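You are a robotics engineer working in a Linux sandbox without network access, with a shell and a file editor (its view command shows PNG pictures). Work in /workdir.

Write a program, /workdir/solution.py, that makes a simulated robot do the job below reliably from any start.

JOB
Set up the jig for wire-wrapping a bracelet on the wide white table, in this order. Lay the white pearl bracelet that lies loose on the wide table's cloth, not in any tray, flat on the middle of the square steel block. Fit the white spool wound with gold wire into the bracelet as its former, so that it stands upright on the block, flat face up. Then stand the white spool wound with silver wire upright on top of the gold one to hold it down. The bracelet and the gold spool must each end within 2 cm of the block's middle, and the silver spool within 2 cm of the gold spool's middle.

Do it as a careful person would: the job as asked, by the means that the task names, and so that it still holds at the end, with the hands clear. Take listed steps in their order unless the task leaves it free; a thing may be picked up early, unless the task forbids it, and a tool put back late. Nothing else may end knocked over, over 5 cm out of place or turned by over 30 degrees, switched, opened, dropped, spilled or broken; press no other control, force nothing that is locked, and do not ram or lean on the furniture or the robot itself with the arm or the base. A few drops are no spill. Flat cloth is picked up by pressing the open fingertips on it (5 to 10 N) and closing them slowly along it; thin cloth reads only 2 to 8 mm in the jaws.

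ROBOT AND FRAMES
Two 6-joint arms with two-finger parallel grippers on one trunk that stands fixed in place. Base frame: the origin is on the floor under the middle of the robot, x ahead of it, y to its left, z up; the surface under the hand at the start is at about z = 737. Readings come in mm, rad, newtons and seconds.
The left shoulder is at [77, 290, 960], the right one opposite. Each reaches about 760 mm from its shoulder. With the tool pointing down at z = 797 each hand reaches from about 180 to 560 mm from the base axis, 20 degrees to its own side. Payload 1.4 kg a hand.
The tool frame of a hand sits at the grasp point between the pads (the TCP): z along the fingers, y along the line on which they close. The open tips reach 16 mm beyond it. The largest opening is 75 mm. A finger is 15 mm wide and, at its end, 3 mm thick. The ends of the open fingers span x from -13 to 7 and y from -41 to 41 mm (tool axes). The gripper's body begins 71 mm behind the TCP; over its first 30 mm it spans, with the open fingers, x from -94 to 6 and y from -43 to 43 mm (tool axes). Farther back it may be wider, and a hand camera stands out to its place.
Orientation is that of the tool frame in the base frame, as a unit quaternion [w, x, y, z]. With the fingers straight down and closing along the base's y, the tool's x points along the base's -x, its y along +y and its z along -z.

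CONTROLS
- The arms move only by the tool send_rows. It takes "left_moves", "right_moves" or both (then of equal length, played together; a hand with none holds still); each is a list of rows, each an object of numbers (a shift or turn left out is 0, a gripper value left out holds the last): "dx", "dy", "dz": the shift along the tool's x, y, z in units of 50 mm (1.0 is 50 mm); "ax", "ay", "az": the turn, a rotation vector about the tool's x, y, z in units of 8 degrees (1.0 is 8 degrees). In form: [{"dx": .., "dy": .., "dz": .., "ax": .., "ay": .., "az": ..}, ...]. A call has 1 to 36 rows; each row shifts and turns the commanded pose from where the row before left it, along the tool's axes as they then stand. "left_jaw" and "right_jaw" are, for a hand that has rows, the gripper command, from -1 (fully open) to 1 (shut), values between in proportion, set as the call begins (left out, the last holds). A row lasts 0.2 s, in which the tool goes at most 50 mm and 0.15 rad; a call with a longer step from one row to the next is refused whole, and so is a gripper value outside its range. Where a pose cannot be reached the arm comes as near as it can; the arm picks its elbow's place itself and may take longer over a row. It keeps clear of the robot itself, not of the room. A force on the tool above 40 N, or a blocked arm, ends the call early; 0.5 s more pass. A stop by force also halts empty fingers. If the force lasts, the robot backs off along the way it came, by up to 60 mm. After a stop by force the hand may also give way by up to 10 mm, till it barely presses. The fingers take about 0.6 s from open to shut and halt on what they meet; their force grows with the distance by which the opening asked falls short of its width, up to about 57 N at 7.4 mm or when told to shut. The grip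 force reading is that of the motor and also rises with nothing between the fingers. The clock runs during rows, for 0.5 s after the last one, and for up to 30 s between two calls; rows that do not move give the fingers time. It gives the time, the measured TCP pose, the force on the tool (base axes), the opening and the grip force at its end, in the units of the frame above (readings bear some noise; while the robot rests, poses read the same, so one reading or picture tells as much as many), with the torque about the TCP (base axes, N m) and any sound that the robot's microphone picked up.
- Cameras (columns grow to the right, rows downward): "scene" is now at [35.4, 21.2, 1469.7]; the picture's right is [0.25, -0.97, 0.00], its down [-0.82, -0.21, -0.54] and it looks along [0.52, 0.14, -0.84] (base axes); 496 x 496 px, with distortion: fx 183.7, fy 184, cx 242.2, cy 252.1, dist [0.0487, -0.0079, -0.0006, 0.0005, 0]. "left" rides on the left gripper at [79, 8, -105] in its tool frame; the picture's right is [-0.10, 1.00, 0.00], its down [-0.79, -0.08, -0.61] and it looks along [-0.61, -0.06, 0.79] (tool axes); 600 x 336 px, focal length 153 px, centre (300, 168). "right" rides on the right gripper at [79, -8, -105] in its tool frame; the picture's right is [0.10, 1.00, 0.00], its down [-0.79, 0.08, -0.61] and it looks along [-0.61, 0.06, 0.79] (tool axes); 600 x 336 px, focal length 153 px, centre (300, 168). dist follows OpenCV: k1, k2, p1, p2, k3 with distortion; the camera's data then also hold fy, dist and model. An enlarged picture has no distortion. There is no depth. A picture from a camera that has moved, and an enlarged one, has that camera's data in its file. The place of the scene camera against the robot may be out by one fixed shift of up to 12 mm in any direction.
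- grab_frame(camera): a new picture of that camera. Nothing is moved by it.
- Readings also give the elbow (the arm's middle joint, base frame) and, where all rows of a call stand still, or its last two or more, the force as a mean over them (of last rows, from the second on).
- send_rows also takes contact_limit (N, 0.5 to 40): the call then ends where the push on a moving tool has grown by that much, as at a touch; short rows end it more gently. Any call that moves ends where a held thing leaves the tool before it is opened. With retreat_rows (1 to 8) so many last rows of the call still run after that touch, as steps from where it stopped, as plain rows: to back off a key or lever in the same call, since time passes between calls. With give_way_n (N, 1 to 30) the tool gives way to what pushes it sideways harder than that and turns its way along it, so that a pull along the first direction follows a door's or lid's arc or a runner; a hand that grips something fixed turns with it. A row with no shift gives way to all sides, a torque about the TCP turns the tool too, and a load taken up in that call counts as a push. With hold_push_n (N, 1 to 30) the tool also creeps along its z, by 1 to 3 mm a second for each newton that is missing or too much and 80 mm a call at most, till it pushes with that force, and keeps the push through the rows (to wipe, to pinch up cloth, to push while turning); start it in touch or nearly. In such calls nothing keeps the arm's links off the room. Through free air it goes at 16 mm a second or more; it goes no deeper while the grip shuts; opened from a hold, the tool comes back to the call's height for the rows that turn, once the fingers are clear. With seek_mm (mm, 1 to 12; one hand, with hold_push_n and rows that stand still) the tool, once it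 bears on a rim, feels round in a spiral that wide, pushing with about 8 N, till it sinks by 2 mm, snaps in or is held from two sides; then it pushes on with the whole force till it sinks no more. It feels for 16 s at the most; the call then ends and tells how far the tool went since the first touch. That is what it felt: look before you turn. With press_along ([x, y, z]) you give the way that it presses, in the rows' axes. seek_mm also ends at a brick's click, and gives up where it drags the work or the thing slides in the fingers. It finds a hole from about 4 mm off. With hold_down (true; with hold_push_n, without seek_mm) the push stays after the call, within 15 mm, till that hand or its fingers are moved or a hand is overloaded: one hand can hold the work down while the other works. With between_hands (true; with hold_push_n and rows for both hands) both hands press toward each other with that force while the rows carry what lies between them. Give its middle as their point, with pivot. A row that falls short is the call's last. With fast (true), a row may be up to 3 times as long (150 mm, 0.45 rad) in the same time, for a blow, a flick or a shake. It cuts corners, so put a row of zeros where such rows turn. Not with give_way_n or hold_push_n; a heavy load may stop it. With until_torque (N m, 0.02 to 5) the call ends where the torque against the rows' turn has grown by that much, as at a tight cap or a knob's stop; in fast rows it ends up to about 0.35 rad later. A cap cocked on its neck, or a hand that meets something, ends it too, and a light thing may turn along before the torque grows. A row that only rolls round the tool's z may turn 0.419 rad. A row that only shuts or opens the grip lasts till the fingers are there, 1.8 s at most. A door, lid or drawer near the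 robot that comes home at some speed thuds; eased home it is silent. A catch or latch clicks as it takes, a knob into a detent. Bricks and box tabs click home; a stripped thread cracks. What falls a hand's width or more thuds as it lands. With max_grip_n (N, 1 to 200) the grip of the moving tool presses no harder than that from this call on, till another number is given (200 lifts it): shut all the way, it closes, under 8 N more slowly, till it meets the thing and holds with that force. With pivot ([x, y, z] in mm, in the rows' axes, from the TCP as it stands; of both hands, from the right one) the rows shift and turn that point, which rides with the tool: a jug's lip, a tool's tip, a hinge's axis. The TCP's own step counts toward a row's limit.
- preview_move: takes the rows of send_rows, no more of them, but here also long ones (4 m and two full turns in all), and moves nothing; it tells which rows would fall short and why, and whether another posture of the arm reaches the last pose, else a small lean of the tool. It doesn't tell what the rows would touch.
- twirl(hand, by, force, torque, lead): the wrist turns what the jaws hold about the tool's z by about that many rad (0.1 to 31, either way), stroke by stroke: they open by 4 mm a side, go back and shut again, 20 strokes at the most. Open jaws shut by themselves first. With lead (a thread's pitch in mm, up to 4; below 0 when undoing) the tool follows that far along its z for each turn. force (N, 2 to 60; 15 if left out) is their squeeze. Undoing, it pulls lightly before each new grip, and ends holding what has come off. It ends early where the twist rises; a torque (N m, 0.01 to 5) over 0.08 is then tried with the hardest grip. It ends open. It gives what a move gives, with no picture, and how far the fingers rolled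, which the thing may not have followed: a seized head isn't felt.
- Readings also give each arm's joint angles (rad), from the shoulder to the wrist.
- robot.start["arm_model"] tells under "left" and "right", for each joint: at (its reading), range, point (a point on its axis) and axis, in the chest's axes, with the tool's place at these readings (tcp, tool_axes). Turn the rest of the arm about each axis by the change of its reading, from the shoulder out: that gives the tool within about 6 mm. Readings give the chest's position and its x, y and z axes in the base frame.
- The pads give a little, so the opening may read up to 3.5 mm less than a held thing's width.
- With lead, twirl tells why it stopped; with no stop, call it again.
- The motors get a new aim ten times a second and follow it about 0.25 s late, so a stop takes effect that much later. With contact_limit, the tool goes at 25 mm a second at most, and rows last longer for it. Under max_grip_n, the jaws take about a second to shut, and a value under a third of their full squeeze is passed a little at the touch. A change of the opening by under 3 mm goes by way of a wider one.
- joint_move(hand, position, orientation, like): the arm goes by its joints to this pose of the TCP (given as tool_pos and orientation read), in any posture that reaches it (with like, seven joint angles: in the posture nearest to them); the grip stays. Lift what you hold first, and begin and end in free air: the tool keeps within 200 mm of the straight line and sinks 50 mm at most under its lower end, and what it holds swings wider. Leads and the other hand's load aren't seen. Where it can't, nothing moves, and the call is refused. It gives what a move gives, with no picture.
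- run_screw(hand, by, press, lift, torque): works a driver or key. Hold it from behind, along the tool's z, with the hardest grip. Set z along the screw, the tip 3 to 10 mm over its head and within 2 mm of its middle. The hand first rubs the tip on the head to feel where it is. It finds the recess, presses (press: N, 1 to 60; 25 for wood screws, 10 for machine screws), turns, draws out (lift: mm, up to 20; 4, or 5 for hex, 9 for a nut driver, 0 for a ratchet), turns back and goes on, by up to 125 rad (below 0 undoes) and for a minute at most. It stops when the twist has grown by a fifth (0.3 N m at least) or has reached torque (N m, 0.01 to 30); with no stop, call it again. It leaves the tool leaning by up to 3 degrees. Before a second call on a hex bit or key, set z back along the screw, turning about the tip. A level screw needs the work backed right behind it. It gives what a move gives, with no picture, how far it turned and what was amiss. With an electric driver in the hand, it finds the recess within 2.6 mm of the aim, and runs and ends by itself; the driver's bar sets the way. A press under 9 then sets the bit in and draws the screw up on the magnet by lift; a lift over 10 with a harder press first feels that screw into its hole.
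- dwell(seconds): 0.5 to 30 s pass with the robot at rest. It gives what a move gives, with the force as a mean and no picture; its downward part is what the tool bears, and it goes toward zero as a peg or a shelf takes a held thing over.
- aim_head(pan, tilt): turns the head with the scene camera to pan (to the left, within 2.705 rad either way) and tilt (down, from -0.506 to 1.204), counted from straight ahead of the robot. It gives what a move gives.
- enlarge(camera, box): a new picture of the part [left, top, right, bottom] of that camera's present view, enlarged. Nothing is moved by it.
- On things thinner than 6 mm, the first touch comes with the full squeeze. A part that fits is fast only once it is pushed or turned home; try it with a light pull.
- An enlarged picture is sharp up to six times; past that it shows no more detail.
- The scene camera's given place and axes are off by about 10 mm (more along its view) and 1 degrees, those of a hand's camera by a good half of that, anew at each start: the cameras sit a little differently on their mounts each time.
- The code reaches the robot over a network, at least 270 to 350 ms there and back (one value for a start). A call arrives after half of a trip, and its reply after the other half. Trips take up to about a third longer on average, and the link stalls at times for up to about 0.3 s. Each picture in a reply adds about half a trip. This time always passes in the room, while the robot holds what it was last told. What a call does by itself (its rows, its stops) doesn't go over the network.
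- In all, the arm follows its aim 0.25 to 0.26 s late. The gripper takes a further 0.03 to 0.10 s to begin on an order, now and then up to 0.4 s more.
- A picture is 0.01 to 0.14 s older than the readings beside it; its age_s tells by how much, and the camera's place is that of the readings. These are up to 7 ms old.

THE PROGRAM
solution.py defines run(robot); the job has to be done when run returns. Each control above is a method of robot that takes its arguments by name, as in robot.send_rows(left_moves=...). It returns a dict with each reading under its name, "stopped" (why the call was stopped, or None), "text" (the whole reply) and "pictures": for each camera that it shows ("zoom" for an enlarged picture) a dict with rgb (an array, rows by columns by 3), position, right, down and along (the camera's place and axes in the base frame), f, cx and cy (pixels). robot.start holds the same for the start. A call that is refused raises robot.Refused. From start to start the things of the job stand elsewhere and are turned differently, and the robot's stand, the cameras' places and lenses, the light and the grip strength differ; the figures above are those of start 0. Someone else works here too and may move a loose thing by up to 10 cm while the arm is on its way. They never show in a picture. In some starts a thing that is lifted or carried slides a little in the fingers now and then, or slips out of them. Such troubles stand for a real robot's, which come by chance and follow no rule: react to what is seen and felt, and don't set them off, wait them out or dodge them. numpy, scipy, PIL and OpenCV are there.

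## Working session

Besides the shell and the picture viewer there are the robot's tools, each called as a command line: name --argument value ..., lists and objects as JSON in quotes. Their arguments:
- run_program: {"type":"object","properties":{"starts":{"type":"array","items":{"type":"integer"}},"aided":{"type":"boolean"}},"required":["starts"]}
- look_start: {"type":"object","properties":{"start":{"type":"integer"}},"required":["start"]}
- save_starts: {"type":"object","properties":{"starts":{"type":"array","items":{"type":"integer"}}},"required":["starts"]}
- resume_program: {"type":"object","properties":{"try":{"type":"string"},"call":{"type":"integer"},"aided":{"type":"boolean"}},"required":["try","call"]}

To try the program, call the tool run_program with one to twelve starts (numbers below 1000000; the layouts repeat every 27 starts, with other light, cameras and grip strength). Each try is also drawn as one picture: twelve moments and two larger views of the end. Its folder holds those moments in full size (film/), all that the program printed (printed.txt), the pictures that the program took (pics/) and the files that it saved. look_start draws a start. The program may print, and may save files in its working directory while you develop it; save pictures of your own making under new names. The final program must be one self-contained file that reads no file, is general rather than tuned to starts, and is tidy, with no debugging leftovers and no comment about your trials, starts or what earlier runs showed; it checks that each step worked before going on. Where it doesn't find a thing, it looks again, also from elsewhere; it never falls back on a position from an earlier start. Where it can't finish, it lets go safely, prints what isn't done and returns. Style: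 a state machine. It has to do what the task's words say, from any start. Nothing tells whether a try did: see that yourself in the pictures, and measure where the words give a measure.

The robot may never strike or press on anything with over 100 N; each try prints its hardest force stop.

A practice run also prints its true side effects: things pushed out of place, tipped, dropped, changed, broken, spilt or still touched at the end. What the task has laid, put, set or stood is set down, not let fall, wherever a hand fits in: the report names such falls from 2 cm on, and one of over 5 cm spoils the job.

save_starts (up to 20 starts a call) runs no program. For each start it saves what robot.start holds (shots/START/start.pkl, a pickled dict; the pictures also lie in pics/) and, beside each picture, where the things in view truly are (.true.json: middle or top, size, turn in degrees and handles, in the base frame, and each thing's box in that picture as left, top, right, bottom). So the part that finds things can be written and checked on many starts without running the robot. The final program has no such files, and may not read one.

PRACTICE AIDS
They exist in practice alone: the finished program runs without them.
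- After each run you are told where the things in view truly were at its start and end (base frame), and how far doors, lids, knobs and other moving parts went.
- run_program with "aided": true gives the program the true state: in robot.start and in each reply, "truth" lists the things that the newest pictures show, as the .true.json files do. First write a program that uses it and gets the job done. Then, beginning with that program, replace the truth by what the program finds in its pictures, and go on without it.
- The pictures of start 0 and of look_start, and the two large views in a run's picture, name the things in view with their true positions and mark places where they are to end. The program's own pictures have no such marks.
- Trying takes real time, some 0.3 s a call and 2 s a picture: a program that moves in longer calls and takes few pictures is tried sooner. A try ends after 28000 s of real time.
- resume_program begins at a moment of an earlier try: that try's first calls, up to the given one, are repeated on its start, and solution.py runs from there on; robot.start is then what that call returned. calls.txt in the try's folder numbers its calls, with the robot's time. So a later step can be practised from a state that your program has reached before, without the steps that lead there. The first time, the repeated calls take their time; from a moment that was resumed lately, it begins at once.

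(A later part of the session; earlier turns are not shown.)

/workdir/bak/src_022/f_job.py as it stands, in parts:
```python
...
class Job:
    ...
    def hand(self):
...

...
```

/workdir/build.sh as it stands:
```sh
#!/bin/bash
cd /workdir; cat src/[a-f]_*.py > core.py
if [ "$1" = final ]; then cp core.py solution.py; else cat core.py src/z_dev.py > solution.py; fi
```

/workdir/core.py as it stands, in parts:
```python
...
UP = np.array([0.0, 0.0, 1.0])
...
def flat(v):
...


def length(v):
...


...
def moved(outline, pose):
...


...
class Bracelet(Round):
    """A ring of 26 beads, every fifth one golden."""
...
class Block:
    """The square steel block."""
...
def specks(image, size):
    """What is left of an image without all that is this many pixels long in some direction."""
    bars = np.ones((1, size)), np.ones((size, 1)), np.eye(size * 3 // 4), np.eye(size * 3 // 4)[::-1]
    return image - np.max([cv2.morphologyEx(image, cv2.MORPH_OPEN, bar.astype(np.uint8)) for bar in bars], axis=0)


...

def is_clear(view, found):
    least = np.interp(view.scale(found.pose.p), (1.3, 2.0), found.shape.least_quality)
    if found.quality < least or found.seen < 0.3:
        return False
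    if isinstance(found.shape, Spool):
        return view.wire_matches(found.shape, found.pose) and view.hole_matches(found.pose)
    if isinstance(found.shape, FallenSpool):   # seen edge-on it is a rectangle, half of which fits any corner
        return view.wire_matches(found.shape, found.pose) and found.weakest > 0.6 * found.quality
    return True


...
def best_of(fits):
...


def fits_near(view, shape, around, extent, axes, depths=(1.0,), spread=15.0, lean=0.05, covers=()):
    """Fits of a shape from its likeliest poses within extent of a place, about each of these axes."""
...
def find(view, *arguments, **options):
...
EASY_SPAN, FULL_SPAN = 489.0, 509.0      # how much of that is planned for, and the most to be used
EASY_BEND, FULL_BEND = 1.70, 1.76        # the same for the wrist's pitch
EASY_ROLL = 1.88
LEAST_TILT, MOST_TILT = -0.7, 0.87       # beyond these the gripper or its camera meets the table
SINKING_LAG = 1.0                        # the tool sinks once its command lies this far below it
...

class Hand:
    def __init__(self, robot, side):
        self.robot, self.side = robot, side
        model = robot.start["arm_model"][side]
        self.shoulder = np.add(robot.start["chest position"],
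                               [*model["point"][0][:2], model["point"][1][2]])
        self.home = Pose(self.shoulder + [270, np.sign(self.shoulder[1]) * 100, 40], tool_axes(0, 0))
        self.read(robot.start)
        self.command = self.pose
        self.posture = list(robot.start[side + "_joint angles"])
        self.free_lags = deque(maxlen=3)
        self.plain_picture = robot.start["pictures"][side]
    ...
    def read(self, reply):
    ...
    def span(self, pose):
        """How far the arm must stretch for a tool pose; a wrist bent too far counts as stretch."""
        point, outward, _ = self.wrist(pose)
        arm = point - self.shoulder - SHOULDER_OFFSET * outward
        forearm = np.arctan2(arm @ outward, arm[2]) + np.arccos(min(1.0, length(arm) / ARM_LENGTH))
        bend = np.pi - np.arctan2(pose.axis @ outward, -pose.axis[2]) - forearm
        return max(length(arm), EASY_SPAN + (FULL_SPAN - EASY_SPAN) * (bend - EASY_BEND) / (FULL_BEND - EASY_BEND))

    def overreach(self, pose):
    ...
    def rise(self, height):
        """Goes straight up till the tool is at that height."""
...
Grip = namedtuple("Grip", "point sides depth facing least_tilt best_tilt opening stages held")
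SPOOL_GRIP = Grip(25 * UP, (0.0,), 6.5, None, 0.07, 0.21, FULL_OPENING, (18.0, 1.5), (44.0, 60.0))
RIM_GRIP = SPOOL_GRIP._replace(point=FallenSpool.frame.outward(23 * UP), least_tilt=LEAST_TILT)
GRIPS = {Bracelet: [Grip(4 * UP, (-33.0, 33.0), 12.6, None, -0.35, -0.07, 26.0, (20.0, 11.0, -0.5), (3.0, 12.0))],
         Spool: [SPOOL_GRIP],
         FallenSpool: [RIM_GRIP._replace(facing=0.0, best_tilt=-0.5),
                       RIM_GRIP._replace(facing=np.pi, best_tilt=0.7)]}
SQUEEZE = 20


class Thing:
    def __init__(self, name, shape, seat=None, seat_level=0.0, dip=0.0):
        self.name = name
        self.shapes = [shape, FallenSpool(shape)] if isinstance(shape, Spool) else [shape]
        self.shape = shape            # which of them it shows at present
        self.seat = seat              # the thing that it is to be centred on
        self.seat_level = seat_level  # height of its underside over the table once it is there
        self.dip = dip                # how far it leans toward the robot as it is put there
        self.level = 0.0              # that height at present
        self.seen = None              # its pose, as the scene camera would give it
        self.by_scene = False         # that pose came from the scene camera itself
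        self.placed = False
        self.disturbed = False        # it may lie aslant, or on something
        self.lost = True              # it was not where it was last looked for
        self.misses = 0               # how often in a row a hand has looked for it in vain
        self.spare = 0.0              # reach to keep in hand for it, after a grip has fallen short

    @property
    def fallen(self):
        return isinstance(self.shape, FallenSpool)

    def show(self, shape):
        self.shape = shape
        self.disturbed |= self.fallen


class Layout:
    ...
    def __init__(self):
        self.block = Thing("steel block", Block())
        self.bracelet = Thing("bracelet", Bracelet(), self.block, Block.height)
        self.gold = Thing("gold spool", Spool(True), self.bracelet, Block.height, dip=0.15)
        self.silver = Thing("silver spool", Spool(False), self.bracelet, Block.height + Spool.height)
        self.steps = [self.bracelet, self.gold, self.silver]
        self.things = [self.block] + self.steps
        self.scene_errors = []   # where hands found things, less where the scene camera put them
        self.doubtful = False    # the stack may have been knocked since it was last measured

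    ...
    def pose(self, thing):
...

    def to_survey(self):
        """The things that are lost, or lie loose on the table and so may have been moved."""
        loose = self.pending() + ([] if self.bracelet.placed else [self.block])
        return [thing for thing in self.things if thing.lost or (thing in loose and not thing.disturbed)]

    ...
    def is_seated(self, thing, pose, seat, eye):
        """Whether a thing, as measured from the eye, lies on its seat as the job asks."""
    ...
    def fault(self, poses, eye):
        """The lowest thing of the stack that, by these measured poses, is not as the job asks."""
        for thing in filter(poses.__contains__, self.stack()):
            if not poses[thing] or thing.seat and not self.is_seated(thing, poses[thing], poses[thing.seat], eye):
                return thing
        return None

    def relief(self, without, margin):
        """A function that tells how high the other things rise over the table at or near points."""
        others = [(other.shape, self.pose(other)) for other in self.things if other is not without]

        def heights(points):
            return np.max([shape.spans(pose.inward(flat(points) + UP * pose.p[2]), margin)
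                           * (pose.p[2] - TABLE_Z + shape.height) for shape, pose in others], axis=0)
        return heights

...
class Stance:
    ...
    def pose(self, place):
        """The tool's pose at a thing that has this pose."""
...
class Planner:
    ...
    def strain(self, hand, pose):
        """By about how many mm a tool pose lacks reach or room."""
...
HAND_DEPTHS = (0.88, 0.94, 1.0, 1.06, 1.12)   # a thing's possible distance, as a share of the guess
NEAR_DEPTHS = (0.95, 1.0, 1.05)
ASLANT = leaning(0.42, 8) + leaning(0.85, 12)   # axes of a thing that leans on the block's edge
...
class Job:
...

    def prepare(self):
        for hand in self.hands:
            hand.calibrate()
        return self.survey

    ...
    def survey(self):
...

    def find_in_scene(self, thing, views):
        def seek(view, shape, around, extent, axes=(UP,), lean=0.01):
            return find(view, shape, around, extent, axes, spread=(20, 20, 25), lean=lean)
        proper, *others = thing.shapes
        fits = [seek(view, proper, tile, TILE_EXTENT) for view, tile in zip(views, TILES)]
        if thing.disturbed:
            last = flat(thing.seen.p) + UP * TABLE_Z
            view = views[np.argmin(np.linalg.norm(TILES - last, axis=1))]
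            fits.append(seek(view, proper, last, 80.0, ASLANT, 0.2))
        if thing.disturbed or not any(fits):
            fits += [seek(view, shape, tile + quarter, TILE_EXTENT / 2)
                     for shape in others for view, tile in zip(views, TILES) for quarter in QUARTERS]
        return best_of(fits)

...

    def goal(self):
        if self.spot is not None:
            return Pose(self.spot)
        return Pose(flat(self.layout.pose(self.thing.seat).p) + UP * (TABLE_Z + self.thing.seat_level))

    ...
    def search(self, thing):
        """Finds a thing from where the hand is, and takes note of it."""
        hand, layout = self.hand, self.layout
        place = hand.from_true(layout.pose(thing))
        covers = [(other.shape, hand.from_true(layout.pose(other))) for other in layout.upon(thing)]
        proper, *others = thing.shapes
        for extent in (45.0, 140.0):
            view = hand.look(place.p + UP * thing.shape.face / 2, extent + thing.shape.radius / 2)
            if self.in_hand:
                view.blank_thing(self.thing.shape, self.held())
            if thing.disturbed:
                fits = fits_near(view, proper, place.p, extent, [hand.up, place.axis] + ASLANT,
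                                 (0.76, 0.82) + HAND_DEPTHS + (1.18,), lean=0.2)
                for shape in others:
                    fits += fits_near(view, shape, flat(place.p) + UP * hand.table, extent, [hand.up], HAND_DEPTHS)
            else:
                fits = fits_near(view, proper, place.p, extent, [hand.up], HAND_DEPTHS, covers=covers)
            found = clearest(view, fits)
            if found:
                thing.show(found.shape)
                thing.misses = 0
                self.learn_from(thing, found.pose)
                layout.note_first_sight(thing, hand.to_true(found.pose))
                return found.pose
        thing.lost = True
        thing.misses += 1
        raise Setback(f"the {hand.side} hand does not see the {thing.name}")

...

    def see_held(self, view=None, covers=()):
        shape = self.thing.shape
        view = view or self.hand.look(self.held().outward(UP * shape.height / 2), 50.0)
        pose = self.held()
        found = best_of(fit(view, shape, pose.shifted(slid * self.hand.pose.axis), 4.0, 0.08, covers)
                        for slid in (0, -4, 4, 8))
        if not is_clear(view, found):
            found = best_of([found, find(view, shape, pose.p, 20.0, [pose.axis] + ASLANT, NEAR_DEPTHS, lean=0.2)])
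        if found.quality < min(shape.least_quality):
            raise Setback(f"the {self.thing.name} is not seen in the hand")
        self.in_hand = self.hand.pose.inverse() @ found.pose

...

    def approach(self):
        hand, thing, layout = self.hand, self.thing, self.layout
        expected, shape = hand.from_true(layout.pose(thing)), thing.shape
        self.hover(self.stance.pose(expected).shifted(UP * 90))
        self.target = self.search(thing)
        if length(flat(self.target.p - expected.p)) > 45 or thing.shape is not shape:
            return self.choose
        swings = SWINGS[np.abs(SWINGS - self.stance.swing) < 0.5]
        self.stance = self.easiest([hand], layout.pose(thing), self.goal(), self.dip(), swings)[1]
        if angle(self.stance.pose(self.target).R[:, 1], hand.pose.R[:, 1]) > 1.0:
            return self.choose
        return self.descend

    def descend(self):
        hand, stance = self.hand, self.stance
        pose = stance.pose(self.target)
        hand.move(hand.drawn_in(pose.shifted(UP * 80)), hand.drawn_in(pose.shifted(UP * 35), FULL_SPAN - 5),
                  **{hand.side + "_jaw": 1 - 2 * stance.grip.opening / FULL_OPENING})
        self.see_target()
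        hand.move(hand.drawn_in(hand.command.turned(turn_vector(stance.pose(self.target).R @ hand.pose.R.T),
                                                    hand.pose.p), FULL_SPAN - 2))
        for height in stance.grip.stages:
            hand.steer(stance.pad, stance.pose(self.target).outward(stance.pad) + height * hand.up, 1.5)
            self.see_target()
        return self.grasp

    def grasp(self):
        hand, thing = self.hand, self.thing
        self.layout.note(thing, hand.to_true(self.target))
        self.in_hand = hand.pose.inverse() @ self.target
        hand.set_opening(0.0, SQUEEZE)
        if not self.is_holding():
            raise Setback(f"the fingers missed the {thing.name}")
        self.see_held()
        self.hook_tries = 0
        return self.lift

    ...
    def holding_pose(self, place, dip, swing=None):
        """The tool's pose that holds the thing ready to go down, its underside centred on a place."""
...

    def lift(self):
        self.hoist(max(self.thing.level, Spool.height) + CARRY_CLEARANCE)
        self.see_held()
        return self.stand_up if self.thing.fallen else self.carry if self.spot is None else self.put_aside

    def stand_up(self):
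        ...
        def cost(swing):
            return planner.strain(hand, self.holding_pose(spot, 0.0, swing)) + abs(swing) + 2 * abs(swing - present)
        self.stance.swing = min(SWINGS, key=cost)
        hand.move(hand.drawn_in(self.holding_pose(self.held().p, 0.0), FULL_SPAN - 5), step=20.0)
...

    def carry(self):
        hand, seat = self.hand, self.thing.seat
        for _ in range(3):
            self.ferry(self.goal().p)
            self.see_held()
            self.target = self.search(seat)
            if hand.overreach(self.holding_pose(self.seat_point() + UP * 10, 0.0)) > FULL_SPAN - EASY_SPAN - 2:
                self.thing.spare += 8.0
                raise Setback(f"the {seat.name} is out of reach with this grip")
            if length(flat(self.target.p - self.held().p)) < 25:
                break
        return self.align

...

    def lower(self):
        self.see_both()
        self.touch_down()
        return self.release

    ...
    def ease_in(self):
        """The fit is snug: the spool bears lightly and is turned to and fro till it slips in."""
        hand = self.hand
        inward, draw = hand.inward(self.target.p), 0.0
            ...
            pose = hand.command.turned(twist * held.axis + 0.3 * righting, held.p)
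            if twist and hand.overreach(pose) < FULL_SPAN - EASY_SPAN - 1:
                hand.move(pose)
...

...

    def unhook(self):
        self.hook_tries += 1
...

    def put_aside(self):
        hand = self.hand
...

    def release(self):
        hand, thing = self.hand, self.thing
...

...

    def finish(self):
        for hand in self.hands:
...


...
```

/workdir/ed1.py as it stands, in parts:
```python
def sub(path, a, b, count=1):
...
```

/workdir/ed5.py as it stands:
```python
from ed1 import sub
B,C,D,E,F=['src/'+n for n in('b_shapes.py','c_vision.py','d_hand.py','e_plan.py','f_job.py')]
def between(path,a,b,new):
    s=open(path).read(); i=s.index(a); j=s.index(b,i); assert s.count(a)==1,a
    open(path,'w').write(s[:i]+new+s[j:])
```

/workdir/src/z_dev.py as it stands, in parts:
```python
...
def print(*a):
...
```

View /workdir/v/m.png

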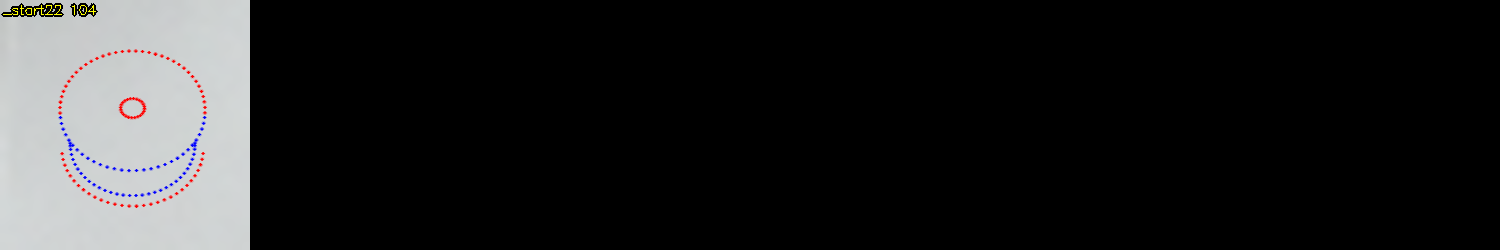

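```bash
cd /workdir && cat > e1.py <<'EOF'
from ed5 import *
sub(F,'''        """Finds a thing from where the hand is, and takes note of it."""''','''        """Finds a thing from where the hand is, or else from higher up, and takes note of it."""''')
sub(F,'''        for extent in (45.0, 140.0):
            view''','''        for extent, higher in ((45.0, 0.0), (140.0, 20.0)):
            hand.rise(hand.pose.p[2] + higher)
            view''')
sub(E,'''seat_level=0.0, dip=0.0):''','''seat_level=0.0, dip=0.0, spare=0.0):''')
sub(E,'''        self.spare = 0.0              # reach to keep in hand for it, after a grip has fallen short
''','')
sub(E,'''        self.level = 0.0              # that height at present
''','')
sub(E,'''        self.dip = dip                # how far it leans toward the robot as it is put there
''','''        self.level = 0.0              # that height at present
        self.dip = dip                # how far it leans toward the robot as it is put on its seat
        self.spare = spare            # how much of the arm's reach is kept in reserve for it
''')
sub(E,'''Thing("bracelet", Bracelet(), self.block, Block.height)''','''Thing("bracelet", Bracelet(), self.block, Block.height, spare=8.0)''')
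EOF
python e1.py; ./build.sh; python - <<'EOF'
import ast,re,collections
src=open('/workdir/core.py').read(); t=ast.parse(src)
names=set()
for n in ast.walk(t):
    if isinstance(n,(ast.FunctionDef,ast.ClassDef)): names.add(n.name)
    if isinstance(n,ast.Name) and isinstance(n.ctx,ast.Store): names.add(n.id)
    if isinstance(n,ast.Attribute) and isinstance(n.ctx,ast.Store): names.add(n.attr)
    if isinstance(n,ast.alias): names.add((n.asname or n.name))
loads=collections.Counter()
for n in ast.walk(t):
    if isinstance(n,ast.Name) and isinstance(n.ctx,ast.Load): loads[n.id]+=1
    if isinstance(n,ast.Attribute) and isinstance(n.ctx,ast.Load): loads[n.attr]+=1
print('unused:',sorted(x for x in names if not loads[x]))
for fn in ast.walk(t):
    if isinstance(fn,ast.FunctionDef):
        st={n.id for n in ast.walk(fn) if isinstance(n,ast.Name) and isinstance(n.ctx,ast.Store)}|{a.arg for a in fn.args.args}
        ld={n.id for n in ast.walk(fn) if isinstance(n,ast.Name) and isinstance(n.ctx,ast.Load)}
        u=st-ld-{'self','_'}
        if u: print(fn.name,fn.lineno,u)
for i,l in enumerate(src.split('\n'),1):
    if len(l)>110: print(i,len(l),l.strip()[:60])
print(len(src.split('\n')))
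EOF
```

```text
unused: ['_', '__init__', '__matmul__']
score 238 {'yaw'}
outline 314 {'eye', 'coarse'}
350 114 return image - np.max([cv2.morphologyEx(image, cv2.MORPH_OPE
719 115 return max(length(arm), EASY_SPAN + (FULL_SPAN - EASY_SPAN) 
861 114 GRIPS = {Bracelet: [Grip(4 * UP, (-33.0, 33.0), 12.6, None, 
983 114 if not poses[thing] or thing.seat and not self.is_seated(thi
1227 115 fits += fits_near(view, shape, flat(place.p) + UP * hand.tab
1274 114 found = best_of([found, find(view, shape, pose.p, 20.0, [pos
1392 116 return planner.strain(hand, self.holding_pose(spot, 0.0, swi
1403 111 if hand.overreach(self.holding_pose(self.seat_point() + UP *
1638
```

```bash
cd /workdir && cat > e1.py <<'EOF'
from ed5 import *
sub(C,'''    return image - np.max([cv2.morphologyEx(image, cv2.MORPH_OPEN, bar.astype(np.uint8)) for bar in bars], axis=0)
''','''    streaks = [cv2.morphologyEx(image, cv2.MORPH_OPEN, bar.astype(np.uint8)) for bar in bars]
    return image - np.max(streaks, axis=0)
''')
sub(C,'''    if isinstance(found.shape, FallenSpool):   # seen edge-on it is a rectangle, half of which fits any corner
''','''    if isinstance(found.shape, FallenSpool):   # edge-on it is a rectangle, half of which fits any corner
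''')
sub(C,'''def is_clear(view, found):
''','''def is_clear(view, found):
    """Whether a fit is good enough to count."""
''')
sub(D,'''        return max(length(arm), EASY_SPAN + (FULL_SPAN - EASY_SPAN) * (bend - EASY_BEND) / (FULL_BEND - EASY_BEND))
''','''        overbent = (bend - EASY_BEND) / (FULL_BEND - EASY_BEND)
        return max(length(arm), EASY_SPAN + overbent * SPARE_SPAN)
''')
sub(D,'''EASY_ROLL = 1.88
''','''EASY_ROLL = 1.88                         # the roll of the wrist that is planned for, either way
SPARE_SPAN = FULL_SPAN - EASY_SPAN
''')
sub(E,'''SPOOL_GRIP = Grip(25''','''BEAD_GRIP = Grip(4 * UP, (-33.0, 33.0), 12.6, None, -0.35, -0.07, 26.0, (20.0, 11.0, -0.5), (3.0, 12.0))
SPOOL_GRIP = Grip(25''')
sub(E,'''GRIPS = {Bracelet: [Grip(4 * UP, (-33.0, 33.0), 12.6, None, -0.35, -0.07, 26.0, (20.0, 11.0, -0.5), (3.0, 12.0))],
''','''GRIPS = {Bracelet: [BEAD_GRIP],
''')
sub(E,'''SQUEEZE = 20
''','''SQUEEZE = 20   # newtons
''')
sub(E,'''            if not poses[thing] or thing.seat and not self.is_seated(thing, poses[thing], poses[thing.seat], eye):
''','''            pose = poses[thing]
            if not pose or thing.seat and not self.is_seated(thing, pose, poses[thing.seat], eye):
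''')
sub(E,'''        others = [(other.shape, self.pose(other)) for other in self.things if other is not without]

        def heights''','''        others = [(other.shape, self.pose(other)) for other in self.things
                  if other.seen and other is not without]

        def heights''')
sub(E,'''class Thing:
''','''class Thing:
    """One of the things of the job, and what is known of it."""

''')
sub(D,'''class Hand:
''','''class Hand:
    """One arm. Its poses are in the frame of its own readings, which is a little off the true one."""

''')
sub(F,'''                for shape in others:
                    fits += fits_near(view, shape, flat(place.p) + UP * hand.table, extent, [hand.up], HAND_DEPTHS)
''','''                ground = flat(place.p) + UP * hand.table
                for shape in others:
                    fits += fits_near(view, shape, ground, extent, [hand.up], HAND_DEPTHS)
''')
sub(F,'''            found = best_of([found, find(view, shape, pose.p, 20.0, [pose.axis] + ASLANT, NEAR_DEPTHS, lean=0.2)])
''','''            slipped = find(view, shape, pose.p, 20.0, [pose.axis] + ASLANT, NEAR_DEPTHS, lean=0.2)
            found = best_of([found, slipped])
''')
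sub(F,'''            return planner.strain(hand, self.holding_pose(spot, 0.0, swing)) + abs(swing) + 2 * abs(swing - present)
''','''            strain = planner.strain(hand, self.holding_pose(spot, 0.0, swing))
            return strain + abs(swing) + 2 * abs(swing - present)
''')
sub(F,'''> FULL_SPAN - EASY_SPAN - 2:''','''> SPARE_SPAN - 2:''')
sub(F,'''< FULL_SPAN - EASY_SPAN - 1:''','''< SPARE_SPAN - 1:''')
docs={
'prepare(self)':'Measures how each hand\'s camera sits.',
'survey(self)':'Parks the hands and finds the loose things with the scene camera, or else with the hands\'.',
'find_in_scene(self, thing, views)':'The best fit of a thing in the views of all tiles, or None.',
'goal(self)':'The pose at which the thing is to be put down.',
'approach(self)':'Hovers over the thing and measures it; if it has been moved, the choice is made anew.',
'descend(self)':'Steers the open fingers down round the thing, in stages with a look after each.',
'grasp(self)':'Shuts the fingers and checks, by their opening and by sight, that they hold the thing.',
'see_held(self, view=None, covers=())':'Renews the pose of the thing in the hand, in which it may have slid.',
'lift(self)':'Raises the thing and checks that it has come along.',
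'carry(self)':'Takes the thing to over its seat, and follows the seat if that has been moved.',
'lower(self)':'Sets the thing down on its seat.',
'unhook(self)':'Lifts the spool clear of the bracelet for another try.',
'put_aside(self)':'Sets the thing down on the spot chosen for it.',
'release(self)':'Opens the fingers and lifts them clear.',
'finish(self)':'Parks the hands and tells what is not done.',
}
for k,v in docs.items(): sub(F,f'    def {k}:\n',f'    def {k}:\n        """{v}"""\n')
EOF
python e1.py; ./build.sh; awk 'length>110{print FILENAME": "FNR": "length}' core.py; python -c "import core"; rm -rf bak/src_027; cp -r src bak/src_027
```

```text
(no output)
```

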